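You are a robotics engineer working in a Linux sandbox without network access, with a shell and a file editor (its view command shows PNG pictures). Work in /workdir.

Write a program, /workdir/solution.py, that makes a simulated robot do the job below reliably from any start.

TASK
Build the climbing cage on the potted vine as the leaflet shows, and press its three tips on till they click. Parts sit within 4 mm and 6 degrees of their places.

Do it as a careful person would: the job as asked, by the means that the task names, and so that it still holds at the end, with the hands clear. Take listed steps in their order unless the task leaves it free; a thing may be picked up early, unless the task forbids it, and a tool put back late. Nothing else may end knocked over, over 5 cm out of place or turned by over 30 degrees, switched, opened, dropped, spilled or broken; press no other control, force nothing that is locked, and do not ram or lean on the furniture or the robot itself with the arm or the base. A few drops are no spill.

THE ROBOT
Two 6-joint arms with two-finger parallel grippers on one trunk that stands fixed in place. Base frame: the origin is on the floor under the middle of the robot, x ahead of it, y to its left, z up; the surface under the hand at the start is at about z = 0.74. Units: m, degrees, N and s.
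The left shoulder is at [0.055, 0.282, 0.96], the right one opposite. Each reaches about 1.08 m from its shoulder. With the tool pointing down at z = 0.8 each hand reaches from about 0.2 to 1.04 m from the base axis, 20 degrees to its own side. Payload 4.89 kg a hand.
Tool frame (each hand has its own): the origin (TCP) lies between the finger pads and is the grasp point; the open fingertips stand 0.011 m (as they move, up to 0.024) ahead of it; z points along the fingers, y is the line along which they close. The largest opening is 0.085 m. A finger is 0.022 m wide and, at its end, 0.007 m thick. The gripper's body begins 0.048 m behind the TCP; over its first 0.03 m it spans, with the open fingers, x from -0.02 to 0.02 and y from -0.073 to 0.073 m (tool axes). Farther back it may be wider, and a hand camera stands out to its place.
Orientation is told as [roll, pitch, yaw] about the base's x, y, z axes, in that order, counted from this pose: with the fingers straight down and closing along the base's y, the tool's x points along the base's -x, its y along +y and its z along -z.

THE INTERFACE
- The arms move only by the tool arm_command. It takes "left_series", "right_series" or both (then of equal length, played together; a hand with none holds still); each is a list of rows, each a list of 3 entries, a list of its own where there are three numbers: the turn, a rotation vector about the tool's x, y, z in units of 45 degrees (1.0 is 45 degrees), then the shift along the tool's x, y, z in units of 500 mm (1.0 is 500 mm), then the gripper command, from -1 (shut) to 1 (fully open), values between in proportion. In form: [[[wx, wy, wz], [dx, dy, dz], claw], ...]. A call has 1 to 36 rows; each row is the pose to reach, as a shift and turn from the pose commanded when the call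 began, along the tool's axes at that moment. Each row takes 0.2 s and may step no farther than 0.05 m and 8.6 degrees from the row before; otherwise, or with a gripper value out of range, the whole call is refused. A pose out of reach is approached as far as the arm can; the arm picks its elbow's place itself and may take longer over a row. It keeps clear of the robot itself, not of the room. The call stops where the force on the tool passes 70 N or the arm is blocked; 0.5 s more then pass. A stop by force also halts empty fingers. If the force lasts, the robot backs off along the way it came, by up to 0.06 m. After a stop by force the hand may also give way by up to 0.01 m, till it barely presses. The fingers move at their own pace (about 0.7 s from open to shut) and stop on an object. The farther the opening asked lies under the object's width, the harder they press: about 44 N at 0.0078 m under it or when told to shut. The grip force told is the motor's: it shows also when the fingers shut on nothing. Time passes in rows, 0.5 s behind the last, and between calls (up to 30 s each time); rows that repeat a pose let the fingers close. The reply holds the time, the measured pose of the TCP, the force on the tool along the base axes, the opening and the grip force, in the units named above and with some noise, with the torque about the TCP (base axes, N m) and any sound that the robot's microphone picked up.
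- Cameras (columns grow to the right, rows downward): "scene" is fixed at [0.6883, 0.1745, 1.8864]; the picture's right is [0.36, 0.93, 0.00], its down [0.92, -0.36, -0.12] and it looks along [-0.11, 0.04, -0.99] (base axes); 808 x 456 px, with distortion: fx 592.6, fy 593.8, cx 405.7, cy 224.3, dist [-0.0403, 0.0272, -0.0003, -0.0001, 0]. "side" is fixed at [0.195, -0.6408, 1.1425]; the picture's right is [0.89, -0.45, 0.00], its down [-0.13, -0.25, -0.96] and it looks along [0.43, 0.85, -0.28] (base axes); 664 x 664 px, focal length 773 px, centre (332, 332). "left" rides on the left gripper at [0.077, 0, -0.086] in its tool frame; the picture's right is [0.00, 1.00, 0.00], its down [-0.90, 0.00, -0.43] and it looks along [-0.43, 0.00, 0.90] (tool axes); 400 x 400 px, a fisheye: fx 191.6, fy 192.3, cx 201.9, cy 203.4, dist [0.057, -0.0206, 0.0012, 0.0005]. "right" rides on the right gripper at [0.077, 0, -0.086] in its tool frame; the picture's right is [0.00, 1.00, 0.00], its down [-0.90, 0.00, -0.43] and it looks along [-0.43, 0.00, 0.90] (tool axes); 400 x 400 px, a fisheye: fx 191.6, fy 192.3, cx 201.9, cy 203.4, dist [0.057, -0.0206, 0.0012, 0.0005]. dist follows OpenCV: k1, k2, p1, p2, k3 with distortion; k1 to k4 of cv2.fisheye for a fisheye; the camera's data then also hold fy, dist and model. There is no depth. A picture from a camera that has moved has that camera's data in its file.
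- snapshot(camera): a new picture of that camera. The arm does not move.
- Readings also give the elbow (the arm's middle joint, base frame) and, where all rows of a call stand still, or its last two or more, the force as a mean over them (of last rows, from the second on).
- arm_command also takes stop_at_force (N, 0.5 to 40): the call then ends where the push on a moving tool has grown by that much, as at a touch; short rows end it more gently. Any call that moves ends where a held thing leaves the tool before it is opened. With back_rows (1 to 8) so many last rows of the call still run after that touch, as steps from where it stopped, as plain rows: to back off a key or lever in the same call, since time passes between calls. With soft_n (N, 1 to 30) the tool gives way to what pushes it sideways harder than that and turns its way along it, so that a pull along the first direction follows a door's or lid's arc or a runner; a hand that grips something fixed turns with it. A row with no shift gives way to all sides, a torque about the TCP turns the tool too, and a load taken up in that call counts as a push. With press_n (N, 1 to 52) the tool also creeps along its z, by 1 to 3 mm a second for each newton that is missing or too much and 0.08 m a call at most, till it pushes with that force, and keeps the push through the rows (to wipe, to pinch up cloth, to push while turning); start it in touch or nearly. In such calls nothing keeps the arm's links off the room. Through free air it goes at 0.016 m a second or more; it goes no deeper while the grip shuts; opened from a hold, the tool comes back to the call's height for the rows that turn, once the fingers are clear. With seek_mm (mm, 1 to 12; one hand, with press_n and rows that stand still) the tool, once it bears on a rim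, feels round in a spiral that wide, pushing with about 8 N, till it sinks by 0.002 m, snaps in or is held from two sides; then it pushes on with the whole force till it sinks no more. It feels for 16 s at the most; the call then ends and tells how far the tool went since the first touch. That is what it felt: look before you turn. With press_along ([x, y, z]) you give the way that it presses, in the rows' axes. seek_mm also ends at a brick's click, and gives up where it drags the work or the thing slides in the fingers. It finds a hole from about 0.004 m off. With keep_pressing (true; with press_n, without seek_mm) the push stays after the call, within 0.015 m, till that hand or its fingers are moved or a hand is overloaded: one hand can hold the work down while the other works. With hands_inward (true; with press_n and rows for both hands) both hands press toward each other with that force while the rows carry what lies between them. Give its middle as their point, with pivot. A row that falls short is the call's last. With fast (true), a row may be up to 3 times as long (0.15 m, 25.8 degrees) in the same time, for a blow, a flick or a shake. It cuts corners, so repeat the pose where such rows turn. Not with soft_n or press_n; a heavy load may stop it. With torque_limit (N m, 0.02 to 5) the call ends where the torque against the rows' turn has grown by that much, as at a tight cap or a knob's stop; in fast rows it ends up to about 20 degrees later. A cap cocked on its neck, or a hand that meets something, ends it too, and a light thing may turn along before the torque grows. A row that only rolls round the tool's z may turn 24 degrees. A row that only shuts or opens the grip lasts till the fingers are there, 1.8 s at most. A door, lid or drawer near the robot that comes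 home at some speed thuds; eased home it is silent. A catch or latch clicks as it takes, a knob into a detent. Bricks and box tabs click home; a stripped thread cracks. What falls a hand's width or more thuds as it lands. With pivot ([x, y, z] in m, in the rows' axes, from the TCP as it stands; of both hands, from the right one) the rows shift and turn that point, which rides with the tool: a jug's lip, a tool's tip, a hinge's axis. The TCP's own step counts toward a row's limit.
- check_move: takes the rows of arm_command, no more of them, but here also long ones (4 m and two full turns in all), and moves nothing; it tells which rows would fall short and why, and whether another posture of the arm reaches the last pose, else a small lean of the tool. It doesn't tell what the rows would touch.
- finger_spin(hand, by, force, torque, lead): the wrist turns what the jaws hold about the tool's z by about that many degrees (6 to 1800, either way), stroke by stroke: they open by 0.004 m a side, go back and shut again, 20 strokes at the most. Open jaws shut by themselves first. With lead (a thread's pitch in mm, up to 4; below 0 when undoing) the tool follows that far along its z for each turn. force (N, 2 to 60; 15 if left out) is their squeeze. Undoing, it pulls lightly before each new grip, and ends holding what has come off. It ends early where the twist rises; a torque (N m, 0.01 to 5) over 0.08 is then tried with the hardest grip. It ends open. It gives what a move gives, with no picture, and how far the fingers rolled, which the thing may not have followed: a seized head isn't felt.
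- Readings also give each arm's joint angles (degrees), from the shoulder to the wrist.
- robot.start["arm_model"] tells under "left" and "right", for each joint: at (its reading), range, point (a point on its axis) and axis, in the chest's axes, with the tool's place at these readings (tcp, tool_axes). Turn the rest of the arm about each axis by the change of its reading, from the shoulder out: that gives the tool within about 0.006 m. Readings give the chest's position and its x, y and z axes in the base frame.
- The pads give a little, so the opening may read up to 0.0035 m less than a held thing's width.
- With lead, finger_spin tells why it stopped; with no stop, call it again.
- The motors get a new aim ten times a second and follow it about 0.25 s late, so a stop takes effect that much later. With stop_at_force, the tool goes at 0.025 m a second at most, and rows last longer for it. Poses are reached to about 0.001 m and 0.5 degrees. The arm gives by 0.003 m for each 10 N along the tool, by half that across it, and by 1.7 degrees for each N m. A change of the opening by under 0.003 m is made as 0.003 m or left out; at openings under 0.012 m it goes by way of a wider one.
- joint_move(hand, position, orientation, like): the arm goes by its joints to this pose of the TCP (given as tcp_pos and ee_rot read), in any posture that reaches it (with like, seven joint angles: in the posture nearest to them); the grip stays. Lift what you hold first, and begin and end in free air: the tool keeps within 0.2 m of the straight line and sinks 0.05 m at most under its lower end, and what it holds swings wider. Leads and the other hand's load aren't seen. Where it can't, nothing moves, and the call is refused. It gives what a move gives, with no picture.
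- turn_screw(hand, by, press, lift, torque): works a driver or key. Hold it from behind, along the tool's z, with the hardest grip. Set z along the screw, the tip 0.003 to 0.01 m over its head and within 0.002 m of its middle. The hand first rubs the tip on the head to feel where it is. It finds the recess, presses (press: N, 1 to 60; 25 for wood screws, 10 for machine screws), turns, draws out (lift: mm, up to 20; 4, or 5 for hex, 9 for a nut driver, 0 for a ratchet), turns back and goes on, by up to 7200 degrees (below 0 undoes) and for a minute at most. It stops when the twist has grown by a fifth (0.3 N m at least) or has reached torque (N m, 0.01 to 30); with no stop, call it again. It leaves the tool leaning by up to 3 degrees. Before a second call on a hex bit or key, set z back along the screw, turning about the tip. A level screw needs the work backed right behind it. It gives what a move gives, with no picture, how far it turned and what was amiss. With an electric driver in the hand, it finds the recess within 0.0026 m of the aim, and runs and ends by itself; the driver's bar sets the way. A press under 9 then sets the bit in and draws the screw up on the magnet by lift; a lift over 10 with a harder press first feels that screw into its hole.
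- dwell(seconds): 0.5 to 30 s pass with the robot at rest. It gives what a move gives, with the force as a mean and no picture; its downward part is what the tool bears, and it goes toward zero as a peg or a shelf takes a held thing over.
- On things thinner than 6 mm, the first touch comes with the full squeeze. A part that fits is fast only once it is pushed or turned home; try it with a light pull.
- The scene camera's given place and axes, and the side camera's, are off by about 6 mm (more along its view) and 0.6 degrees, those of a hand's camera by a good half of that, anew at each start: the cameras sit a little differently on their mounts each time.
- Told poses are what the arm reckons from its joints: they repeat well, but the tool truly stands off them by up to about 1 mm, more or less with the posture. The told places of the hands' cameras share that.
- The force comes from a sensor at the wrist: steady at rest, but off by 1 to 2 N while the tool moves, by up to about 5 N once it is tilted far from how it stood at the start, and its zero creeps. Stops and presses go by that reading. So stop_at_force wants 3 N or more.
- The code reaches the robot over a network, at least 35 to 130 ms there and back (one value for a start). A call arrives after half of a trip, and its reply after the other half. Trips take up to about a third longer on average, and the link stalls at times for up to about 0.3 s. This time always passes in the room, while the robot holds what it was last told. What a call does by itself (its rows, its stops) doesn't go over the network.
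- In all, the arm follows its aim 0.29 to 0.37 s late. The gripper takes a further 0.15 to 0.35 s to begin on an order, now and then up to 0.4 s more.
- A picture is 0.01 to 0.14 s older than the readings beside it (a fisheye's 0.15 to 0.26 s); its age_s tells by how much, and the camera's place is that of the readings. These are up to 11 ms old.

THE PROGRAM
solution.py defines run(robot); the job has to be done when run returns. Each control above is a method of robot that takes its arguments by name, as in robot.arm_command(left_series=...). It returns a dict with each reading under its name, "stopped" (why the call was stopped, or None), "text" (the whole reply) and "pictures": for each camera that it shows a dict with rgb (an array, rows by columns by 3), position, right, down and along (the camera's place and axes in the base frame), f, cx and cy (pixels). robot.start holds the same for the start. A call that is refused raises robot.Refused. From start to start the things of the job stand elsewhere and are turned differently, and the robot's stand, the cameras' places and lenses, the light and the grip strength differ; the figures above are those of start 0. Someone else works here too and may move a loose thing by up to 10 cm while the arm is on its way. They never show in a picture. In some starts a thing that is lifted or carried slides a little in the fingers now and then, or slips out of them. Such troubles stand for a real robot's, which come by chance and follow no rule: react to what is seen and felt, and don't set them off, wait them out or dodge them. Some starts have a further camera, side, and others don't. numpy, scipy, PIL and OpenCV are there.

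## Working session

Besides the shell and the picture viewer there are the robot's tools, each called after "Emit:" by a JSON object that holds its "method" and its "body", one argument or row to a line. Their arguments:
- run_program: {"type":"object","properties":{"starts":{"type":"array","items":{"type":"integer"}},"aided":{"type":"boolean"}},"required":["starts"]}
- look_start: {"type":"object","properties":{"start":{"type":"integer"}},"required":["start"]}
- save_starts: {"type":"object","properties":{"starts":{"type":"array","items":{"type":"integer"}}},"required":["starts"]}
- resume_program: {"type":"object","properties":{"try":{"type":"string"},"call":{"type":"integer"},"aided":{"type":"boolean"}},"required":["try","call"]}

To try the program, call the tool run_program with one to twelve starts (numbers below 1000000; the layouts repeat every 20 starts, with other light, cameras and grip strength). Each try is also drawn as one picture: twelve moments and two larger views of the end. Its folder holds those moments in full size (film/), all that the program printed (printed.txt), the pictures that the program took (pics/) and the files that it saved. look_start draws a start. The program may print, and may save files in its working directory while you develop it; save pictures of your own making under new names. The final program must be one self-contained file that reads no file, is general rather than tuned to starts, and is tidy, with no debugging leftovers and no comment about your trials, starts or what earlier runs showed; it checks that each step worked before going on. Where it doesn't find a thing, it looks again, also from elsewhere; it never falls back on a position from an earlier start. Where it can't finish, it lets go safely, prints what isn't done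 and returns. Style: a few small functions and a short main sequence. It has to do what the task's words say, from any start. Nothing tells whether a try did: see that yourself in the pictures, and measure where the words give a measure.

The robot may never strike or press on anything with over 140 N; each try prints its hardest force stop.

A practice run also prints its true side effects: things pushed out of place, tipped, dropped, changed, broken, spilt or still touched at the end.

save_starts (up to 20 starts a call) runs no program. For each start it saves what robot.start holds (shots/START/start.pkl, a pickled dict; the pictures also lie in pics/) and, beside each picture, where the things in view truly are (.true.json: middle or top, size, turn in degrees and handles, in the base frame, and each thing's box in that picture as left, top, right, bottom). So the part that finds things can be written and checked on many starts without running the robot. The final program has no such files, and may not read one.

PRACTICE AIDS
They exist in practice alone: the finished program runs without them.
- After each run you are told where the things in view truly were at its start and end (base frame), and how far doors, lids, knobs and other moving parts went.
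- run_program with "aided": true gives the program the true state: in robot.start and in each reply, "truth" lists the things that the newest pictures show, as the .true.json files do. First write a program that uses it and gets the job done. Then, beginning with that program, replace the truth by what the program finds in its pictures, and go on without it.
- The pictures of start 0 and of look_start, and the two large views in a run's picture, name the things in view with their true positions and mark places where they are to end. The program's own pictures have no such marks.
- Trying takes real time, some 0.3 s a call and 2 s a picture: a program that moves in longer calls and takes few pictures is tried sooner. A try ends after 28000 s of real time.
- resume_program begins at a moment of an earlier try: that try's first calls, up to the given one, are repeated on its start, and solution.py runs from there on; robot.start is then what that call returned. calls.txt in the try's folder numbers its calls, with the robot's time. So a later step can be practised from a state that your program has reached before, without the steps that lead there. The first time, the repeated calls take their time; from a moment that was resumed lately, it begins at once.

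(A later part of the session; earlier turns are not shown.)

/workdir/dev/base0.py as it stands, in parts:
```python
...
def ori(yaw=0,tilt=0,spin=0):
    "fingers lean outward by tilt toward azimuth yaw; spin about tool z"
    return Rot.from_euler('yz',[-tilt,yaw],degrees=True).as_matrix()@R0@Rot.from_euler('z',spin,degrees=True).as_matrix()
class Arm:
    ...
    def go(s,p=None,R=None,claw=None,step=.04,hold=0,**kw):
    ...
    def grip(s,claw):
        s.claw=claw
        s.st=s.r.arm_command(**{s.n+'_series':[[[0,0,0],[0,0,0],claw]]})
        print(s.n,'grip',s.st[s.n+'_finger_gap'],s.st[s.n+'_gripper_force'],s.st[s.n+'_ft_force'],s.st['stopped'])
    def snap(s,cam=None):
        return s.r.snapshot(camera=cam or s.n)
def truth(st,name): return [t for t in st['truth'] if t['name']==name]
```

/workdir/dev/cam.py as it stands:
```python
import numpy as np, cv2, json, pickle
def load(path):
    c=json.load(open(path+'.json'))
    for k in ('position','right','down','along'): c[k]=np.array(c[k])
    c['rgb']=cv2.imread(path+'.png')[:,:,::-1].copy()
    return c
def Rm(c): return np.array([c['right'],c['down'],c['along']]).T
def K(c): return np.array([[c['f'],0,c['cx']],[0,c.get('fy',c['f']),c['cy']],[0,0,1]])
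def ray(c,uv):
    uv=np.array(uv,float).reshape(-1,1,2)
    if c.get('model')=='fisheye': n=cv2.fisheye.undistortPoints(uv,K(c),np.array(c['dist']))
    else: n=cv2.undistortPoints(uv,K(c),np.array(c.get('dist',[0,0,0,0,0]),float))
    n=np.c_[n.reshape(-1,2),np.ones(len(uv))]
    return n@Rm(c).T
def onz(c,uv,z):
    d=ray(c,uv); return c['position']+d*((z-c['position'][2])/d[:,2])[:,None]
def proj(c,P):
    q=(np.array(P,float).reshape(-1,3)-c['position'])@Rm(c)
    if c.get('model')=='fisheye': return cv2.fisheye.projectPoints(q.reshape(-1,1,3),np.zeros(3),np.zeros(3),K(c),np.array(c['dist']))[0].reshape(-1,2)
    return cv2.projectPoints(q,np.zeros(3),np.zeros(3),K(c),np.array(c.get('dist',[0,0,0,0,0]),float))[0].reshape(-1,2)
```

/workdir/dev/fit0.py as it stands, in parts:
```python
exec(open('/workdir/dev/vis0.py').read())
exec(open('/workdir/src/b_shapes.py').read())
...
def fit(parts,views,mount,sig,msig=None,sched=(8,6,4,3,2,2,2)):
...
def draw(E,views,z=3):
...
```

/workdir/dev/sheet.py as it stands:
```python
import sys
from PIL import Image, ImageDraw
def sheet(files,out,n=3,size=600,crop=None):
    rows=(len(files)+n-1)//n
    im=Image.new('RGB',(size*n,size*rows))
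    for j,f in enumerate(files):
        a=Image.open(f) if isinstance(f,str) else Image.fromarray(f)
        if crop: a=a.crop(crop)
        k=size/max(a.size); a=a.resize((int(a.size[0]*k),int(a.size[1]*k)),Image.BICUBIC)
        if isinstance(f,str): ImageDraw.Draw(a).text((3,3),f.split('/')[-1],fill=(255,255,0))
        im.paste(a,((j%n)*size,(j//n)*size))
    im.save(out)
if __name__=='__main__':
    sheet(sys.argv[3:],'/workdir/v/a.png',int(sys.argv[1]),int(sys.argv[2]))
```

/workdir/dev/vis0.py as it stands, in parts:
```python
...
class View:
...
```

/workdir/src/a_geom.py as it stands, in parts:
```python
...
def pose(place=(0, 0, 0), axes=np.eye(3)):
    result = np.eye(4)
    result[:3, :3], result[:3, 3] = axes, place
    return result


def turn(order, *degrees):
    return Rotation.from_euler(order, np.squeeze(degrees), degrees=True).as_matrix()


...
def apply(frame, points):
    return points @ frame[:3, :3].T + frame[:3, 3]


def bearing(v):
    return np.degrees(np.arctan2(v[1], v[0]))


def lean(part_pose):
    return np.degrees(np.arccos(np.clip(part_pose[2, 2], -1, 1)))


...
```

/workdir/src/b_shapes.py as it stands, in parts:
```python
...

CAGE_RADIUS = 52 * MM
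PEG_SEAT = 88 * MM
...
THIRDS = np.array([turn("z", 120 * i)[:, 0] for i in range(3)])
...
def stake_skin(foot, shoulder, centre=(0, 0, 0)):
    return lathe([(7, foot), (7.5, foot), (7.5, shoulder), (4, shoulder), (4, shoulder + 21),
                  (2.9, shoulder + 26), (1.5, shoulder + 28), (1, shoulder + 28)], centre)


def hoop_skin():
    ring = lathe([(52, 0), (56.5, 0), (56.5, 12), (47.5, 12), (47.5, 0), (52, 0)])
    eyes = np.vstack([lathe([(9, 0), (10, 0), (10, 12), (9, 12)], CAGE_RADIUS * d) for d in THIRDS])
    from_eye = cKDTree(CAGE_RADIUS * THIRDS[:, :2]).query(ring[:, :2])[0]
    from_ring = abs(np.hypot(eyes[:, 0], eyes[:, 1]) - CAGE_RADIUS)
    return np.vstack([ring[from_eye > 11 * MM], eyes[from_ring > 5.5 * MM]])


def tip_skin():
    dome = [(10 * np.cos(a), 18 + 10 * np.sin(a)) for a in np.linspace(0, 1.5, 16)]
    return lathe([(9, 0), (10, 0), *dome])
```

Emit:
{"method": "run_program", "body": {
  "starts": [0,8,13],
  "aided": true
}}

```text
start 0: the program ran to its end; ended at 68 s after 47 calls; force stops 0; side effects: none; picture: runs/003_start0/film.png
truly, at the start (base frame, m): potted vine middle [0.599, 0.157, 0.825], turned 26.0 degrees; long stake middle [0.648, -0.008, 0.813], turned -90.0 degrees; long stake middle [0.648, -0.07, 0.813], turned -90.0 degrees; long stake middle [0.648, -0.132, 0.813], turned -90.0 degrees; cage hoop middle [0.597, 0.622, 0.755], turned 136.0 degrees; short stake middle [0.59, -0.008, 0.795], turned -90.0 degrees; short stake middle [0.59, -0.07, 0.795], turned -90.0 degrees; short stake middle [0.59, -0.132, 0.795], turned -90.0 degrees; cage hoop middle [0.538, 0.393, 0.755], turned 108.0 degrees; stake tip middle [0.521, -0.039, 0.759], turned -158.0 degrees; stake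 tip middle [0.494, -0.087, 0.753], turned -96.0 degrees; stake tip middle [0.672, -0.18, 0.75], turned -155.0 degrees; stake board middle [0.59, -0.07, 0.753], turned -90.0 degrees; name plate middle [0.775, 0.39, 1.41], turned -90.0 degrees; tea towel middle [0.806, -0.232, 0.763], its own corners [[0.816, -0.094, 0.741], [0.737, -0.239, 0.741], [0.878, -0.34, 0.741], [0.884, -0.2, 0.752]], 23% lying open; hoop board middle [0.579, 0.468, 0.744], turned -90.0 degrees
truly, at the end (base frame, m): potted vine middle [0.599, 0.157, 0.825], turned 26.0 degrees; long stake middle [0.648, -0.008, 0.813], turned -90.0 degrees; long stake middle [0.648, -0.07, 0.813], turned -90.0 degrees; long stake middle [0.648, -0.132, 0.813], turned -90.0 degrees; cage hoop middle [0.597, 0.622, 0.755], turned 136.0 degrees; short stake middle [0.59, -0.008, 0.795], turned -90.0 degrees; short stake middle [0.59, -0.07, 0.795], turned -90.0 degrees; short stake middle [0.59, -0.132, 0.795], turned -90.0 degrees; cage hoop middle [0.538, 0.393, 0.755], turned 108.0 degrees; stake tip middle [0.521, -0.039, 0.759], turned -158.0 degrees; stake tip middle [0.494, -0.087, 0.753], turned -96.0 degrees; stake tip middle [0.672, -0.18, 0.75], turned -155.0 degrees; stake board middle [0.59, -0.07, 0.753], turned -90.0 degrees; hoop board middle [0.579, 0.468, 0.744], turned -90.0 degrees; yellow t-shirt middle [0.808, 0.074, 0.772], its own corners (two of the hem, then the upper outer ends) [[0.729, 0.07, 0.741], [0.801, 0.078, 0.741], [0.857, -0.024, 0.741], [0.753, 0.151, 0.741]], the middle of its top edge [0.892, 0.052, 0.745], 20% lying open; cage leaflet middle [0.83, 0.454, 0.873], turned -91.0 degrees
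 [0.17, 0.01, -0.08] gap 0.0852 0.0 None []
left t 16.6 err mm [-0.7 -0.4  0.3] deg [ 0.  -0.2  0.2] F [-0.1, 2.8, 1.0] T [-0.38, 0.01, -0.15] gap 0.0852 0.1 None []
left t 19.0 err mm [ 0.2 -0.2 -0.1] deg [ 0.22 -0.19 -0.27] F [-0.7, -0.2, 0.8] T [0.01, -0.06, 0.07] gap 0.0852 0.1 None []
left t 21.6 err mm [0.8 0.3 0.6] deg [-0.1 -0.   0.2] F [-0.2, 0.3, 0.0] T [-0.05, 0.0, -0.01] gap 0.0852 0.0 None []
left t 23.8 err mm [-0.3 -0.7 -0.8] deg [-0.   0.1  0.1] F [-0.2, 0.6, 0.4] T [-0.08, -0.01, 0.0] gap 0.0852 0.1 None []
left t 26.8 err mm [ 0.2  0.9 -0.4] deg [0.06 0.21 0.  ] F [-0.4, 0.2, 0.1] T [-0.03, -0.06, 0.0] gap 0.0852 0.1 None []
left t 31.6 err mm [-0.2  0.   0.9] deg [ 0.2  -0.03  0.1 ] F [0.1, 0.0, 0.0] T [-0.01, 0.01, 0.0] gap 0.0852 0.1 None []
left t 35.8 err mm [ 0.5 -0.2 -0.2] deg [-0.26 -0.46 -0.43] F [0.1, 1.0, 1.2] T [-0.12, 0.04, -0.01] gap 0.0852 0.1 None []
left t 38.4 err mm [-0.   0.4 -0.6] deg [0.19 0.4  0.13] F [0.2, -0.7, -0.3] T [0.1, 0.04, -0.06] gap 0.0852 0.1 None []
left t 41.4 err mm [-0.8 -0.4 -1.9] deg [-0.1  0.1  0.2] F [0.2, 0.2, 0.4] T [-0.04, 0.03, 0.0] gap 0.0852 0.1 None []
right t 43.0 err mm [-0.1  0.2  0. ] deg [-0.1  0.   0. ] F [-0.1, 0.1, 0.1] T [0.0, -0.03, 0.01] gap 0.0852 0.0 None []
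right t 44.6 err mm [ 0.  -0.1 -0.4] deg [-0.1  0.2  0. ] F [0.5, 0.1, 1.0] T [-0.02, 0.04, 0.02] gap 0.0852 0.0 None []
right t 47.2 err mm [0.2 0.4 0.2] deg [ 0.03 -0.09 -0.2 ] F [-0.1, 0.4, 0.4] T [-0.06, -0.03, 0.01] gap 0.0852 0.1 None []
right t 51.6 err mm [ 0.1 -0.5  0.3] deg [ 0.38 -0.14  0.1 ] F [0.1, 0.9, 0.4] T [-0.14, 0.02, -0.01] gap 0.0852 0.2 None []
right t 54.9 err mm [-0.5  0.6  0.1] deg [-0.18  0.28  0.15] F [-0.1, 0.2, 0.5] T [-0.01, 0.0, -0.02] gap 0.0852 0.0 None []
right t 57.1 err mm [ 0.3 -0.3  0.1] deg [-0.03 -0.13 -0.15] F [0.4, -0.2, -0.1] T [0.01, 0.07, 0.01] gap 0.0852 0.1 None []
right t 59.1 err mm [ 0.2  0.2 -0.4] deg [-0.03 -0.08  0.15] F [-0.2, 0.5, -0.9] T [-0.02, -0.04, -0.06] gap 0.0852 0.1 None []
right t 61.9 err mm [-0.3 -0.4  0.5] deg [-0.  -0.3 -0.1] F [0.2, -0.1, 0.6] T [0.01, 0.05, -0.02] gap 0.0852 0.0 None []
right t 63.6 err mm [-1.   0.1 -0.7] deg [-0.07  0.31  0.13] F [0.1, 0.0, 0.4] T [0.0, 0.02, -0.02] gap 0.0852 0.1 None []
right t 65.6 err mm [ 0.5 -0.  -0.1] deg [ 0.31 -0.02 -0.06] F [1.0, -0.1, -0.4] T [0.01, 0.13, 0.03] gap 0.0852 0.1 None []
right t 68.3 err mm [-0.4 -0.5  0.3] deg [-0.18  0.2   0.02] F [-0.3, -0.5, 0.9] T [0.05, 0.02, 0.01] gap 0.0852 0.0 None []

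start 8: the program ran to its end; ended at 68 s after 47 calls; force stops 0; side effects: none; picture: runs/003_start8/film.png
truly, at the start (base frame, m): potted vine middle [0.579, 0.227, 0.825], turned 160.0 degrees; long stake middle [0.648, 0.042, 0.813], turned -90.0 degrees; long stake middle [0.648, -0.02, 0.813], turned -90.0 degrees; long stake middle [0.648, -0.082, 0.813], turned -90.0 degrees; cage hoop middle [0.589, 0.631, 0.755], turned -120.0 degrees; short stake middle [0.59, 0.042, 0.795], turned -90.0 degrees; short stake middle [0.59, -0.02, 0.795], turned -90.0 degrees; short stake middle [0.59, -0.082, 0.795], turned -90.0 degrees; cage hoop middle [0.576, 0.428, 0.755], turned -179.0 degrees; stake tip middle [0.46, 0.029, 0.75], turned -138.0 degrees; stake tip middle [0.532, -0.02, 0.763], turned -90.0 degrees; stake tip middle [0.479, -0.099, 0.75], turned 168.0 degrees; tea towel middle [0.806, -0.182, 0.763], its own corners [[0.816, -0.044, 0.741], [0.737, -0.189, 0.741], [0.878, -0.29, 0.741], [0.884, -0.15, 0.752]], 23% lying open; stake board middle [0.59, -0.02, 0.753], turned -90.0 degrees; hoop board middle [0.597, 0.494, 0.744], turned -88.0 degrees
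truly, at the end (base frame, m): potted vine middle [0.579, 0.227, 0.825], turned 160.0 degrees; long stake middle [0.648, 0.042, 0.813], turned -90.0 degrees; long stake middle [0.648, -0.02, 0.813], turned -90.0 degrees; long stake middle [0.648, -0.082, 0.813], turned -90.0 degrees; cage hoop middle [0.589, 0.631, 0.755], turned -120.0 degrees; short stake middle [0.59, 0.042, 0.795], turned -90.0 degrees; short stake middle [0.59, -0.02, 0.795], turned -90.0 degrees; short stake middle [0.59, -0.082, 0.795], turned -90.0 degrees; cage hoop middle [0.576, 0.428, 0.755], turned -179.0 degrees; stake tip middle [0.46, 0.029, 0.75], turned -138.0 degrees; stake tip middle [0.532, -0.02, 0.763], turned -90.0 degrees; stake tip middle [0.479, -0.099, 0.75], turned 168.0 degrees; hoop board middle [0.597, 0.494, 0.744], turned -88.0 degrees; stake board middle [0.59, -0.02, 0.753], turned -90.0 degrees; yellow t-shirt middle [0.808, 0.124, 0.772], its own corners (two of the hem, then the upper outer ends) [[0.729, 0.12, 0.741], [0.801, 0.128, 0.741], [0.857, 0.026, 0.741], [0.753, 0.201, 0.741]], the middle of its top edge [0.892, 0.102, 0.745], 20% lying open; cage leaflet middle [0.826, 0.465, 0.873], turned -92.0 degrees
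1, 0.09, -0.01] gap 0.0851 0.1 None []
left t 17.0 err mm [0.1 0.6 0.8] deg [0.09 0.1  0.24] F [0.3, 0.0, 0.9] T [-0.01, 0.12, 0.06] gap 0.0851 0.1 None []
left t 19.4 err mm [ 0.3 -0.6 -0.7] deg [-0.21 -0.23 -0.06] F [0.1, 1.1, 1.1] T [-0.09, 0.06, 0.02] gap 0.0851 0.0 None []
left t 22.1 err mm [-0.1  1.1  0.7] deg [0.2 0.  0. ] F [0.2, 0.0, -0.1] T [0.0, 0.05, 0.0] gap 0.0851 0.1 None []
left t 23.9 err mm [-0.1 -1.1 -0.4] deg [-0.1  0.3 -0.1] F [-0.3, 0.4, -0.2] T [-0.06, -0.05, 0.0] gap 0.0851 0.1 None []
left t 26.8 err mm [-0.4  0.4 -0.2] deg [-0.2  -0.03  0.1 ] F [-0.2, 0.5, -0.2] T [-0.06, -0.03, -0.01] gap 0.0851 0.2 None []
left t 31.6 err mm [-0.3 -0.2 -0.1] deg [ 0.12  0.08 -0.2 ] F [0.0, 0.6, -0.4] T [-0.1, 0.02, 0.02] gap 0.0851 0.1 None []
left t 35.8 err mm [ 0.  -0.   0.6] deg [-0.03 -0.27 -0.03] F [0.5, 0.6, 1.1] T [-0.04, 0.11, 0.03] gap 0.0851 0.0 None []
left t 38.3 err mm [ 0.4  0.1 -0.4] deg [0.09 0.1  0.17] F [-0.6, 0.7, -1.5] T [-0.09, -0.03, -0.01] gap 0.0851 0.0 None []
left t 41.1 err mm [-0.1 -0.1 -0.4] deg [-0.2  0.1  0.2] F [0.1, 0.0, -0.2] T [-0.02, 0.02, -0.01] gap 0.0851 0.0 None []
right t 42.8 err mm [-1.   0.4 -0.2] deg [-0.1 -0.1 -0. ] F [-0.5, -0.3, 0.0] T [0.05, -0.08, 0.01] gap 0.0851 0.0 None []
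right t 44.4 err mm [ 0.4 -0.3  0.4] deg [-0.1  0.1  0. ] F [-0.9, -0.5, 0.8] T [0.06, -0.13, 0.0] gap 0.0851 0.0 None []
right t 47.0 err mm [ 0.3  0.1 -0.7] deg [ 0.19  0.07 -0.2 ] F [0.0, -0.1, 0.1] T [0.02, -0.02, 0.0] gap 0.0851 0.0 None []
right t 51.5 err mm [ 0.5 -0.4  0.9] deg [0.13 0.06 0.2 ] F [-0.1, 0.5, -0.1] T [-0.07, 0.0, 0.0] gap 0.0851 0.0 None []
right t 54.7 err mm [-0.   0.7 -0.4] deg [-0.12 -0.06 -0.25] F [-0.6, -0.7, -1.8] T [0.0, -0.2, 0.06] gap 0.0851 0.1 None []
right t 56.9 err mm [-0.4 -0.   0.1] deg [-0.07 -0.39  0.55] F [-0.8, 0.0, -3.1] T [0.1, -0.29, -0.06] gap 0.0851 0.1 None []
right t 58.7 err mm [ 0.2 -0.5 -0. ] deg [ 0.15  0.13 -0.2 ] F [-0.8, -0.1, -1.9] T [0.16, -0.13, -0.09] gap 0.0851 0.1 None []
right t 61.6 err mm [0.2 0.5 0. ] deg [ 0.   0.1 -0.2] F [-0.4, -0.2, 0.0] T [0.04, -0.06, 0.0] gap 0.0851 0.1 None []
right t 63.5 err mm [-0.2 -0.3 -0.6] deg [-0.21 -0.01  0.13] F [-0.5, 0.2, -1.5] T [0.02, -0.12, -0.04] gap 0.0851 0.2 None []
right t 65.5 err mm [-0.1  0.2  0.4] deg [0.25 0.1  0.08] F [-0.5, 0.1, -1.8] T [0.11, -0.08, -0.07] gap 0.0851 0.0 None []
right t 68.2 err mm [ 0.1  0.6 -0.8] deg [ 0.09 -0.1  -0.26] F [-0.4, -1.4, -2.5] T [0.16, -0.2, 0.08] gap 0.0851 0.0 None []

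start 13: the program ran to its end; ended at 72 s after 47 calls; force stops 0; side effects: none; picture: runs/003_start13/film.png
truly, at the start (base frame, m): potted vine middle [0.532, 0.131, 0.825], turned 173.0 degrees; long stake middle [0.69, -0.045, 0.813], turned -85.0 degrees; long stake middle [0.696, -0.107, 0.813], turned -85.0 degrees; long stake middle [0.701, -0.169, 0.813], turned -85.0 degrees; cage hoop middle [0.649, 0.545, 0.755], turned 128.0 degrees; short stake middle [0.632, -0.05, 0.795], turned -85.0 degrees; short stake middle [0.638, -0.112, 0.795], turned -85.0 degrees; short stake middle [0.643, -0.173, 0.795], turned -85.0 degrees; cage hoop middle [0.671, 0.382, 0.755], turned -89.0 degrees; stake tip middle [0.529, -0.17, 0.75], turned -153.0 degrees; stake tip middle [0.599, -0.06, 0.759], turned -69.0 degrees; stake tip middle [0.592, -0.164, 0.759], turned -75.0 degrees; stake board middle [0.638, -0.112, 0.753], turned -85.0 degrees; tea towel middle [0.856, -0.282, 0.763], its own corners [[0.866, -0.143, 0.741], [0.787, -0.289, 0.741], [0.928, -0.389, 0.741], [0.934, -0.25, 0.752]], 23% lying open; hoop board middle [0.635, 0.46, 0.744], turned -90.0 degrees; cage leaflet middle [0.891, 0.36, 0.873], turned -93.0 degrees
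truly, at the end (base frame, m): potted vine middle [0.532, 0.131, 0.825], turned 173.0 degrees; long stake middle [0.69, -0.045, 0.813], turned -85.0 degrees; long stake middle [0.696, -0.107, 0.813], turned -85.0 degrees; long stake middle [0.701, -0.169, 0.813], turned -85.0 degrees; cage hoop middle [0.649, 0.545, 0.755], turned 128.0 degrees; short stake middle [0.632, -0.05, 0.795], turned -85.0 degrees; short stake middle [0.638, -0.112, 0.795], turned -85.0 degrees; short stake middle [0.643, -0.173, 0.795], turned -85.0 degrees; cage hoop middle [0.671, 0.382, 0.755], turned -89.0 degrees; stake tip middle [0.529, -0.17, 0.75], turned -153.0 degrees; stake tip middle [0.599, -0.06, 0.759], turned -69.0 degrees; stake tip middle [0.592, -0.164, 0.759], turned -75.0 degrees; hoop board middle [0.635, 0.46, 0.744], turned -90.0 degrees; stake board middle [0.638, -0.112, 0.753], turned -85.0 degrees; yellow t-shirt middle [0.858, 0.025, 0.772], its own corners (two of the hem, then the upper outer ends) [[0.779, 0.02, 0.741], [0.851, 0.029, 0.741], [0.907, -0.074, 0.741], [0.803, 0.101, 0.741]], the middle of its top edge [0.942, 0.002, 0.745], 20% lying open
, 0.2] T [-0.07, -0.03, 0.02] gap 0.0853 0.1 None []
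left t 18.2 err mm [-0.8 -0.3 -0.1] deg [-0.09  0.2   0.06] F [0.0, -0.6, -0.9] T [0.12, -0.07, 0.07] gap 0.0853 0.1 None []
left t 20.8 err mm [ 0.6 -0.1 -0.2] deg [ 0.23 -0.39  0.11] F [0.3, -0.5, 0.7] T [0.09, 0.05, 0.0] gap 0.0853 0.1 None []
left t 23.5 err mm [0.4 0.9 0.9] deg [-0.1  0.  -0.3] F [0.0, -0.1, -0.6] T [0.03, -0.01, 0.0] gap 0.0853 0.0 None []
left t 25.7 err mm [ 0.1 -0.1  0. ] deg [0.1 0.5 0.2] F [0.1, 0.2, -0.8] T [-0.04, 0.01, 0.03] gap 0.0853 0.0 None []
left t 28.8 err mm [-0.1 -0.1 -0.2] deg [ 0.02 -0.1   0.  ] F [-0.4, 0.5, 0.2] T [-0.09, -0.07, 0.01] gap 0.0853 0.0 None []
left t 33.9 err mm [-0.3  0.4  0. ] deg [ 0.2  -0.04 -0.2 ] F [0.4, 0.9, -0.1] T [-0.12, 0.05, 0.02] gap 0.0853 0.1 None []
left t 38.2 err mm [ 0.6 -0.1 -0.2] deg [-0.43 -0.11  0.23] F [-0.1, -0.1, 1.0] T [0.06, 0.03, 0.01] gap 0.0853 0.1 None []
left t 40.8 err mm [-0.5 -0.7 -0.3] deg [ 0.28 -0.1  -0.3 ] F [0.2, -0.1, -0.2] T [-0.02, 0.05, 0.0] gap 0.0853 0.0 None []
left t 43.8 err mm [-1.6 -0.6 -0.9] deg [-0.4  0.1 -0.1] F [0.3, 0.1, -0.1] T [-0.01, 0.01, 0.01] gap 0.0853 0.0 None []
right t 46.0 err mm [-0.2 -0.1  0. ] deg [-0.1 -0.1 -0. ] F [0.6, -0.7, 0.2] T [0.12, 0.07, 0.0] gap 0.0853 0.1 None []
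right t 47.9 err mm [-0.2  0.4 -0.4] deg [-0.   0.1  0.1] F [0.2, -0.9, 0.6] T [0.13, 0.01, 0.0] gap 0.0853 0.1 None []
right t 50.6 err mm [ 0.6 -0.3 -0.3] deg [-0.07  0.19 -0.2 ] F [0.6, -0.9, -0.3] T [0.13, 0.06, 0.01] gap 0.0853 0.1 None []
right t 55.1 err mm [-0.2 -0.1  0.2] deg [0.22 0.03 0.1 ] F [0.7, -0.1, -0.1] T [0.0, 0.11, 0.0] gap 0.0853 0.0 None []
right t 58.4 err mm [ 0. -0. -0.] deg [ 0.01 -0.22 -0.15] F [1.4, -0.2, -0.1] T [0.02, 0.16, -0.01] gap 0.0853 0.0 None []
right t 60.7 err mm [-0.2 -0.3  0.6] deg [ 0.15 -0.26  0.3 ] F [0.9, -0.1, 0.1] T [0.0, 0.13, 0.04] gap 0.0853 0.1 None []
right t 62.6 err mm [-0.1  0.4 -0.1] deg [ 0.12  0.32 -0.4 ] F [0.3, -0.4, 0.1] T [0.02, 0.07, 0.03] gap 0.0853 0.1 None []
right t 65.6 err mm [-0.2  0.  -2.2] deg [-0.6 -0.1  0.3] F [0.5, -0.7, 0.3] T [0.1, 0.06, -0.01] gap 0.0853 0.0 None []
right t 67.4 err mm [-0.4  0.7  1.4] deg [ 0.16  0.09 -0.13] F [0.9, -0.6, 0.7] T [0.07, 0.14, 0.07] gap 0.0853 0.0 None []
right t 69.5 err mm [ 0.4 -0.2  0.2] deg [0.06 0.17 0.08] F [-0.1, -0.5, 0.4] T [0.03, 0.02, 0.01] gap 0.0853 0.1 None []
right t 72.2 err mm [-0.2  0.  -0.5] deg [ 0.09 -0.6   0.04] F [1.5, -0.7, 0.5] T [0.08, 0.21, 0.05] gap 0.0853 0.0 None []
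```

```bash
cd /workdir; cat > dev/t1.py <<'E'
import sys,glob; sys.path.insert(0,'/workdir/dev')
exec(open('/workdir/dev/fit0.py').read())
from cam import load
from sheet import sheet
np.set_printoptions(precision=2,suppress=True,linewidth=160)
def T(s):
    o={}
    for c in ['scene','side','left','right']:
        for t in json.load(open(f'shots/{s}/pics/000_{c}.true.json'))['things']: o[(t['name'],tuple(t['centre']))]=t
    return list(o.values())
def report(E,sel,key):
    rows=[]
    for d in E:
        if sel(d):
            k=d['ok']; rows.append(np.c_[key(d)[k],d['off'][k]/np.linalg.norm(d['g'][k],axis=1)*1e3])
    rows=np.vstack(rows)
    print('  ',*[f'{u:g}:{np.median(rows[rows[:,0]==u,1]):.2f}({(rows[:,0]==u).sum()})' for u in np.unique(rows[:,0])])
def rms(E,views): print('  per view',*[f"{np.median(abs(np.concatenate([d['off'][d['ok']] for d in E if d['v'] is v]))):.2f}" for v in views])
SIG=[.01]*3+[.02,.02,.2]; MS=[.004]*3+[.007]*3
if __name__=='__main__':
  for s in (0,8,13):
    Ls=[View(load(f[:-4])) for f in sorted(glob.glob(f'runs/003_start{s}/pics/*left.png'))]
    Rs=[View(load(f[:-4])) for f in sorted(glob.glob(f'runs/003_start{s}/pics/*right.png'))]
    t=T(s)
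    h=min((x for x in t if x['name']=='cage hoop'),key=lambda x:x['centre'][1])
    best=None
    for a in (0,30,60,90):
        hp=dict(skins=[(hoop_skin(),green)],pose=pose(np.array(h['centre'])-[0,0,.006],turn('z',h['yaw']+a)))
        m,E=fit([hp],Ls[2:8],np.eye(4),SIG,MS); sc=sum((d['ok']&(abs(d['off'])<.7)).sum() for d in E)
        if best is None or sc>best[0]: best=(sc,a,m,E,hp)
    sc,a,m,E,hp=best
    print(s,'hoop',a,h['centre'],h['yaw'],hp['pose'][:3,3]*1e3,bearing(hp['pose'][:3,0]),lean(hp['pose']),'mount',m[:3,3]*1e3,Rotation.from_matrix(m[:3,:3]).as_rotvec(degrees=True)); rms(E,Ls[2:8])
    report(E,lambda d:True,lambda d:np.round(np.hypot(d['p'][:,0],d['p'][:,1])*1e3/2.25)*2.25+100*(d['p'][:,2]>.006))
    ims=draw(E,Ls[2:4])
    st=[dict(skins=[(stake_skin(0,100),green) if x['name'][0]=='l' else (stake_skin(0,65),lime)],pose=pose([*x['centre'][:2],.749])) for x in t if x['name'].endswith(' stake')]
    m2,E=fit(st,Rs[2:8],np.eye(4),SIG,MS)
    print('  stakes',[(p['pose'][:3,3]*1e3,round(float(lean(p['pose'])),2)) for p in st[::2]],'mount',m2[:3,3]*1e3,Rotation.from_matrix(m2[:3,:3]).as_rotvec(degrees=True)); rms(E,Rs[2:8])
    for col in (green,lime): report(E,lambda d:st[d['i']]['skins'][0][1] is col,lambda d:np.round(d['p'][:,2]*1e3/(1 if 0 else 8))*8)
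    ims+=draw(E,Rs[5:6])
    if s==8: sheet(ims,'v/a.png',3,600)
    import pickle; pickle.dump((m,m2),open(f'dev/m{s}.pkl','wb'))
E
time python3 dev/t1.py
```

```text
0 hoop 0 [0.538, 0.393, 0.755] 108.0 [539.68 389.64 749.54] 108.05406209715225 0.532934529497638 mount [-0.73  4.56 10.04] [0.25 0.41 0.15]
  per view 0.49 0.62 0.49 0.56 0.60 0.69
   42.75:-0.77(112) 45:-0.63(51) 47.25:-1.22(439) 56.25:-0.65(290) 58.5:-0.15(32) 60.75:-0.16(62) 63:-0.02(19) 142.75:-0.19(70) 145:0.03(30) 147.25:-0.56(285) 156.25:-0.27(656) 158.5:0.20(72) 160.75:0.21(141) 163:0.20(41)
  stakes [(array([648.56,  -7.72, 747.97]), 0.11), (array([ 649.21, -132.75,  748.14]), 0.07), (array([590.05, -70.33, 748.29]), 0.2)] mount [-1.59 -1.56  1.64] [-0.22  0.01 -0.11]
  per view 0.18 0.26 0.41 0.16 0.30 0.35
   0:-0.08(179) 8:-0.15(71) 16:-0.23(79) 24:-0.27(116) 32:-0.19(111) 40:-0.19(118) 48:-0.20(150) 56:-0.11(130) 64:-0.06(167) 72:-0.11(139) 80:-0.10(147) 88:-0.07(175) 96:0.01(351) 104:1.57(120) 112:0.05(152) 120:0.05(165) 128:-0.08(149)
   0:0.13(343) 8:-0.09(101) 16:-0.18(105) 24:-0.13(128) 32:-0.17(117) 40:-0.12(118) 48:-0.12(115) 56:-0.00(149) 64:0.15(371) 72:0.31(110) 80:0.05(151) 88:-0.01(216) 96:0.14(52)
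8 hoop 0 [0.576, 0.428, 0.755] -179.0 [580.16 427.24 748.32] -179.63982089466143 0.15822095590983515 mount [4.22 3.71 9.33] [0.5  0.03 0.06]
  per view 0.66 0.49 0.50 0.65 0.76 0.25
   42.75:-1.17(96) 45:-0.99(45) 47.25:-1.48(342) 56.25:-0.78(248) 58.5:0.12(39) 60.75:-0.42(51) 63:-0.21(22) 142.75:-0.45(68) 145:-0.23(39) 147.25:-0.68(287) 156.25:-0.13(653) 158.5:0.10(75) 160.75:0.07(137) 163:0.15(43)
  stakes [(array([648.91,  42.36, 746.82]), 0.43), (array([647.1 , -82.51, 746.37]), 1.16), (array([589.43, -19.39, 746.57]), 0.19)] mount [ 2.38 -1.34  4.98] [-0.76 -0.98  0.7 ]
  per view 0.50 0.33 0.53 0.26 0.20 0.26
   0:-0.05(193) 8:-0.18(77) 16:-0.24(89) 24:-0.25(112) 32:-0.19(109) 40:-0.12(117) 48:-0.20(145) 56:-0.03(130) 64:-0.13(171) 72:-0.10(149) 80:0.03(146) 88:-0.00(179) 96:0.07(361) 104:1.08(115) 112:0.01(158) 120:-0.01(157) 128:-0.27(136)
   0:0.07(350) 8:-0.16(98) 16:-0.18(110) 24:-0.21(135) 32:-0.16(118) 40:-0.11(126) 48:-0.09(122) 56:-0.13(154) 64:0.11(357) 72:0.42(101) 80:0.08(150) 88:-0.00(211) 96:0.21(48)
13 hoop 0 [0.671, 0.382, 0.755] -89.0 [670.47 385.79 748.74] -88.5668304971891 0.2566469965096836 mount [ 2.52  2.02 14.13] [ 0.13 -0.06  0.33]
  per view 0.67 0.66 0.49 0.52 0.57 0.68
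   42.75:-0.87(115) 45:-0.67(59) 47.25:-1.15(521) 56.25:-0.62(312) 58.5:-0.09(27) 60.75:0.03(80) 63:-0.01(12) 142.75:-0.14(66) 145:-0.13(43) 147.25:-0.71(302) 156.25:-0.20(663) 158.5:0.19(68) 160.75:0.18(158) 163:0.32(38)
  stakes [(array([691.5 , -41.98, 748.69]), 0.38), (array([ 702.69, -168.9 ,  748.05]), 0.23), (array([ 637.58, -110.53,  746.84]), 0.19)] mount [ -2.68  -4.67 -11.63] [-0.73  0.33 -0.13]
  per view 0.31 0.35 0.52 0.22 0.21 0.33
   0:-0.27(249) 8:-0.58(86) 16:-0.42(94) 24:-0.38(121) 32:-0.38(105) 40:-0.29(110) 48:-0.31(143) 56:-0.34(125) 64:-0.24(157) 72:-0.25(138) 80:-0.18(141) 88:-0.17(174) 96:-0.11(328) 104:1.80(120) 112:-0.04(147) 120:-0.06(144) 128:0.02(118)
   0:0.23(340) 8:-0.05(91) 16:-0.10(99) 24:-0.06(131) 32:-0.07(115) 40:-0.09(109) 48:-0.13(126) 56:-0.03(149) 64:0.27(395) 72:0.11(109) 80:-0.03(155) 88:-0.07(210) 96:0.29(49)
real	0m8.668s
user	0m10.592s
sys	0m0.299s
```

View /workdir/v/a.png

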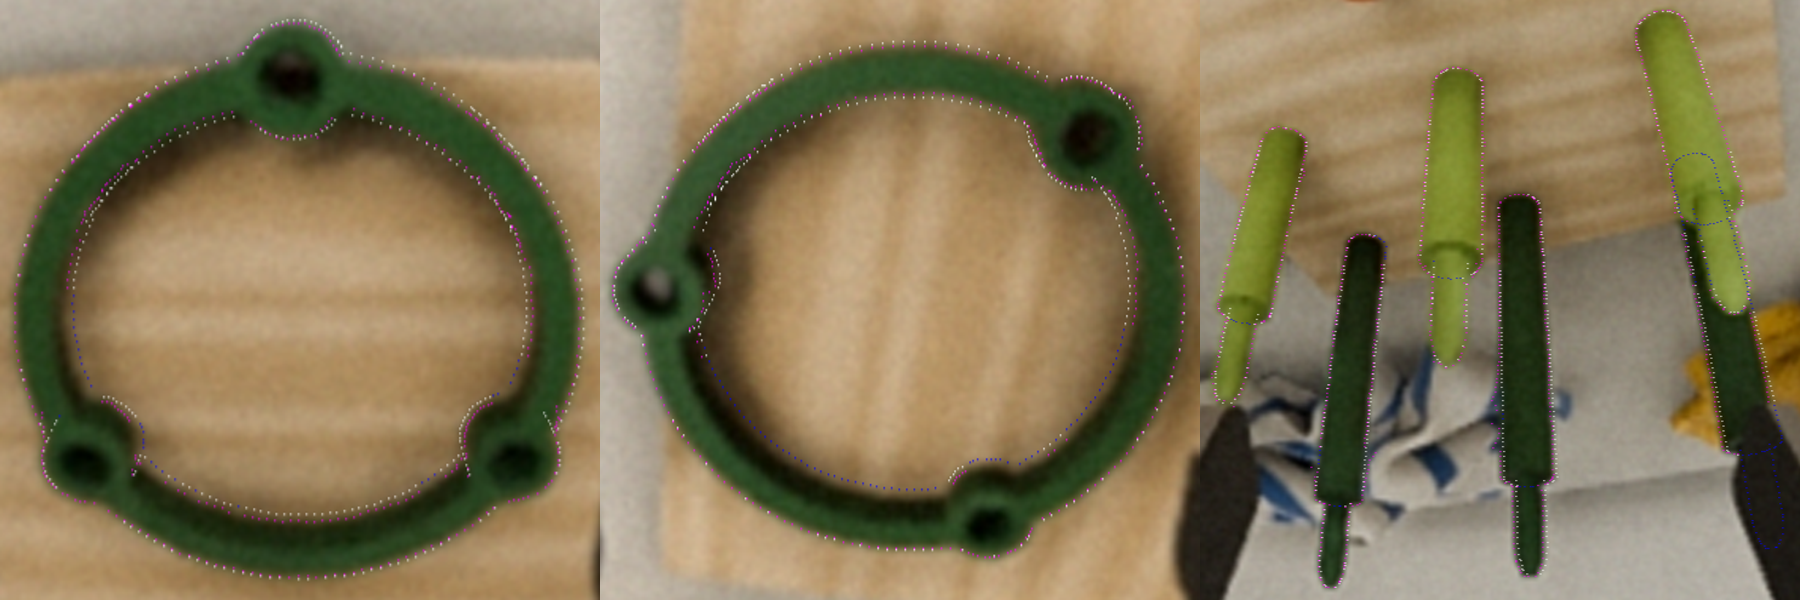

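```bash
cd /workdir; sed -i 's/CAGE_RADIUS = 52/CAGE_RADIUS = 55/; s/(52, 0), (56.5, 0), (56.5, 12), (47.5, 12), (47.5, 0), (52, 0)/(55, 0), (59, 0), (59, 12), (51, 12), (51, 0), (55, 0)/' src/b_shapes.py; python3 dev/t1.py | grep -A2 hoop; cat > dev/t2.py <<'E'
import sys; sys.path.insert(0,'/workdir/dev')
from t1 import *
import pickle
ims=[]
for s in (0,8,13):
    Ls=[View(load(f[:-4])) for f in sorted(glob.glob(f'runs/003_start{s}/pics/*left.png'))]
    Rs=[View(load(f[:-4])) for f in sorted(glob.glob(f'runs/003_start{s}/pics/*right.png'))]
    t=T(s); m,m2=pickle.load(open(f'dev/m{s}.pkl','rb'))
    h=[x for x in t if x['name']=='potted vine'][0]
    for V,mm in ((Ls[8:],m),(Rs[9:],m2)):
        best=None
        for a in (0,30,60,90):
            hp=dict(skins=[(stake_skin(78,89,CAGE_RADIUS*d),green) for d in THIRDS],pose=pose([*h['centre'][:2],.74],turn('z',h['yaw']+a)))
            _,E=fit([hp],V,mm,[.01]*3+[1e-4,1e-4,.2]); sc=sum((d['ok']&(abs(d['off'])<.7)).sum() for d in E)
            if best is None or sc>best[0]: best=(sc,a,E,hp)
        sc,a,E,hp=best
        print(s,'pot',a,h['centre'],h['yaw'],hp['pose'][:3,3]*1e3,bearing(hp['pose'][:3,0])); rms(E,V)
        report(E,lambda d:True,lambda d:np.round(d['p'][:,2]*1e3/4)*4)
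        if s==13: ims+=draw(E,V[:2] if mm is m else V[1:2])
    if s==0:
        c=[View(load(f'runs/002_start0/pics/{n}_right')) for n in ('024','026','028','031')]
        for x in t:
            if x['name']=='stake tip' and x['centre'][0]<.6:
                best=None
                for a in range(0,360,30):
                    R=turn('yz',x['tilt'],a); hp=dict(skins=[(tip_skin(),orange)],pose=pose(x['centre']-R[:,2]*.014,R))
                    _,E=fit([hp],c,m2,[.01]*3+[.5,.5,1e-4]); sc=sum((d['ok']&(abs(d['off'])<.7)).sum() for d in E)
                    if best is None or sc>best[0]: best=(sc,a,E,hp)
                sc,a,E,hp=best
                print('tip',x['centre'],x['yaw'],x['tilt'],apply(hp['pose'],UP*.014)*1e3,bearing(hp['pose'][:3,2]),lean(hp['pose']));rms(E,c)
                report(E,lambda d:True,lambda d:np.round(d['p'][:,2]*1e3/2)*2)
                ims+=draw(E,c[1:3],8)
sheet(ims,'v/a.png',4,450)
E
python3 dev/t2.py
```

```text
0 hoop 0 [0.538, 0.393, 0.755] 108.0 [539.67 389.55 749.3 ] 108.21708664104297 0.30569675429142834 mount [-1.24  0.73  1.9 ] [-0.78  0.58  0.15]
  per view 0.29 0.21 0.20 0.21 0.28 0.23
   45:0.14(95) 47.25:0.10(56) 49.5:0.08(27) 51.75:-0.22(545) 58.5:-0.11(295) 60.75:0.52(27) 63:0.29(40) 65.25:0.15(49) 145:0.16(58) 147.25:0.18(28) 149.5:0.33(15) 151.75:0.08(299) 158.5:-0.12(664) 160.75:0.25(53) 163:0.24(91) 165.25:0.22(108)
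--
8 hoop 0 [0.576, 0.428, 0.755] -179.0 [580.29 427.17 748.99] -179.7349117118144 0.2898153781683025 mount [4.97 1.06 0.57] [-0.24 -0.12  0.1 ]
  per view 0.28 0.24 0.24 0.20 0.54 0.22
   45:-0.16(97) 47.25:-0.17(55) 49.5:0.04(21) 51.75:-0.35(519) 58.5:-0.27(264) 60.75:0.49(25) 63:0.09(42) 65.25:0.02(46) 145:0.12(59) 147.25:0.01(28) 149.5:0.18(15) 151.75:-0.04(303) 158.5:-0.12(663) 160.75:0.05(45) 163:0.06(89) 165.25:0.06(108)
--
13 hoop 0 [0.671, 0.382, 0.755] -89.0 [670.4  385.97 748.61] -88.92612314692983 0.09603365043656567 mount [ 2.84 -0.82  5.97] [-0.63 -0.11  0.65]
  per view 0.32 0.22 0.21 0.29 0.24 0.19
   45:0.09(104) 47.25:0.16(64) 49.5:0.10(22) 51.75:-0.10(585) 58.5:-0.15(322) 60.75:0.55(17) 63:0.20(54) 65.25:0.25(52) 145:0.19(53) 147.25:0.20(32) 149.5:0.37(19) 151.75:0.02(309) 158.5:-0.02(669) 160.75:0.33(47) 163:0.31(87) 165.25:0.22(115)
0 pot 90 [0.599, 0.157, 0.825] 26.0 [599.87 156.81 741.44] 115.95180957219137
  per view 0.75 0.47 0.54 0.40 0.89
   80:-0.02(194) 84:0.12(23) 88:0.37(243) 92:2.47(29) 96:0.89(27) 100:0.45(27) 104:0.12(25) 108:-0.08(38) 112:0.11(80) 116:-0.27(62)
0 pot 90 [0.599, 0.157, 0.825] 26.0 [600.24 156.78 738.83] 115.68942459826553
  per view 0.53 0.67
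   80:0.51(114) 84:0.11(19) 88:0.33(104) 92:1.33(14) 96:-0.19(25) 100:0.07(27) 104:0.19(18) 108:-0.08(30) 112:-0.02(25) 116:0.21(53)
tip [0.521, -0.039, 0.759] -158.0 90 [521.26 -39.65 758.72] 113.8097733053042 87.78075401615743
  per view 0.46 0.26 0.40 0.42
   0:0.09(83) 2:0.37(8) 4:0.38(8) 6:0.37(16) 8:0.36(8) 10:0.35(8) 12:0.33(15) 14:0.28(8) 16:0.27(8) 18:0.10(20) 20:-0.08(13) 22:0.01(17) 24:0.09(19) 26:0.37(29) 28:0.38(28)
tip [0.494, -0.087, 0.753] -96.0 130 [493.5  -87.47 753.04] 170.52379874300206 128.1273906411401
  per view 0.55 0.19 0.41 0.48
   0:0.18(93) 2:0.25(8) 4:0.10(7) 6:0.10(16) 8:0.08(8) 10:0.05(8) 12:-0.05(16) 14:0.07(7) 16:0.06(8) 18:0.10(20) 20:0.05(15) 22:0.12(20) 24:0.08(23) 26:0.18(34) 28:0.14(23)
8 pot 90 [0.579, 0.227, 0.825] 160.0 [578.65 226.35 741.93] -110.23845892859075
  per view 0.78 0.88 0.95 0.45 1.01
   80:-0.20(282) 84:0.14(28) 88:1.00(284) 92:2.21(26) 96:1.39(30) 100:0.23(42) 104:-0.28(30) 108:-0.24(45) 112:-0.28(77) 116:-0.58(62)
8 pot 90 [0.579, 0.227, 0.825] 160.0 [577.89 227.3  738.87] -111.09606489514755
  per view 0.41 0.55
   80:0.53(114) 84:0.10(16) 88:0.58(85) 92:0.91(11) 96:-0.30(21) 100:-0.02(29) 104:0.11(17) 108:-0.00(33) 112:0.07(29) 116:0.19(48)
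13 pot 90 [0.532, 0.131, 0.825] 173.0 [531.28 130.66 740.73] -97.29237810321638
  per view 0.84 0.59 0.63 0.43 1.03
   80:-0.04(305) 84:0.05(31) 88:0.94(252) 92:2.28(25) 96:1.37(29) 100:0.35(42) 104:0.10(32) 108:0.01(45) 112:0.21(81) 116:-0.23(87)
13 pot 90 [0.532, 0.131, 0.825] 173.0 [531.15 131.4  739.44] -96.59183646447684
  per view 0.80 0.84
   80:0.37(111) 84:-0.36(19) 88:0.93(92) 92:1.19(12) 96:0.12(21) 100:0.02(34) 104:0.01(15) 108:-0.03(30) 112:-0.08(23) 116:0.52(48)
```

View /workdir/v/a.png

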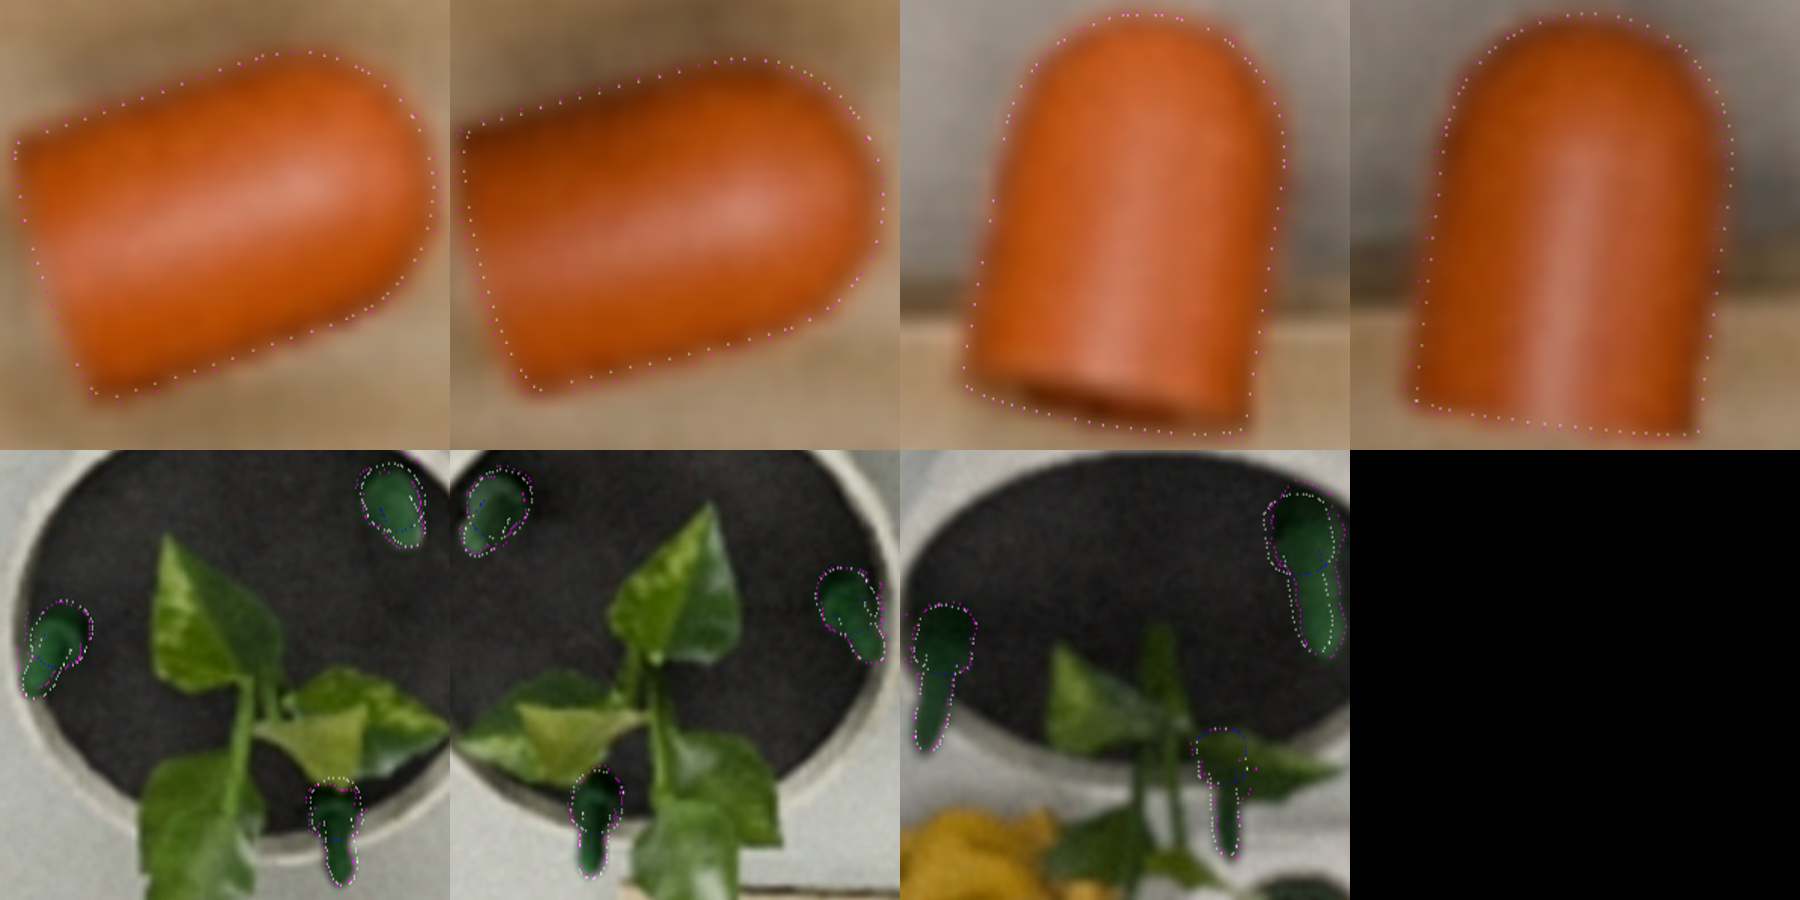

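```bash
cd /workdir; cat dev/base0.py - > solution.py <<'E'
def run(robot):
    A=Arm(robot,'right')
    L=Arm(robot,'left'); L.go([.42,.5,1.0],ori(0,0))
    A.go([.5,-.1,.95],ori(30,30)); A.snap(); robot.dwell(seconds=.5); A.snap(); robot.dwell(seconds=1); A.snap()
    R=ori(25,30)
    g=np.array([.648,-.008,.835])
    A.go(g-.06*R[:,2]+[0,0,.02],R,claw=-.25,hold=2); A.snap()
    A.go(g,R,step=.01,hold=2); A.snap()
    A.grip(-1); A.snap()
    A.go(g+[0,0,.03],R,step=.003,hold=2)
    A.go(g+[0,0,.16],R,hold=2); A.snap()
    a=np.radians(116+240); peg=np.array([.599+.055*np.cos(a),.157+.055*np.sin(a),.829+.086])
    R=ori(40,30)
    A.go(peg+[0,0,.08],R,hold=2); A.snap()
    for off in (0,.002,.004):
        print('off',off)
        A.go(peg+[off,0,.035],R,step=.01,hold=2); A.snap()
        for z in (.02,.01,-.003):
            s=A.go(peg+[off,0,z],R,step=.001,stop_at_force=5)
            if s['stopped']: print(s['text'][:200]); break
        A.snap('side')
        A.go(peg+[off,0,.035],R,step=.005,hold=2)
    A.go(peg+[0,0,.035],R,step=.01,hold=2)
    A.go(peg+[0,0,.015],R,step=.001,stop_at_force=5)
    A.grip(-.25); s=A.go(peg+[0,0,.03]-.05*R[:,2],R,step=.01,hold=2); A.snap(); s=A.snap('side'); print(truth(s,'long stake'))
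E
```

```text
(no output)
```

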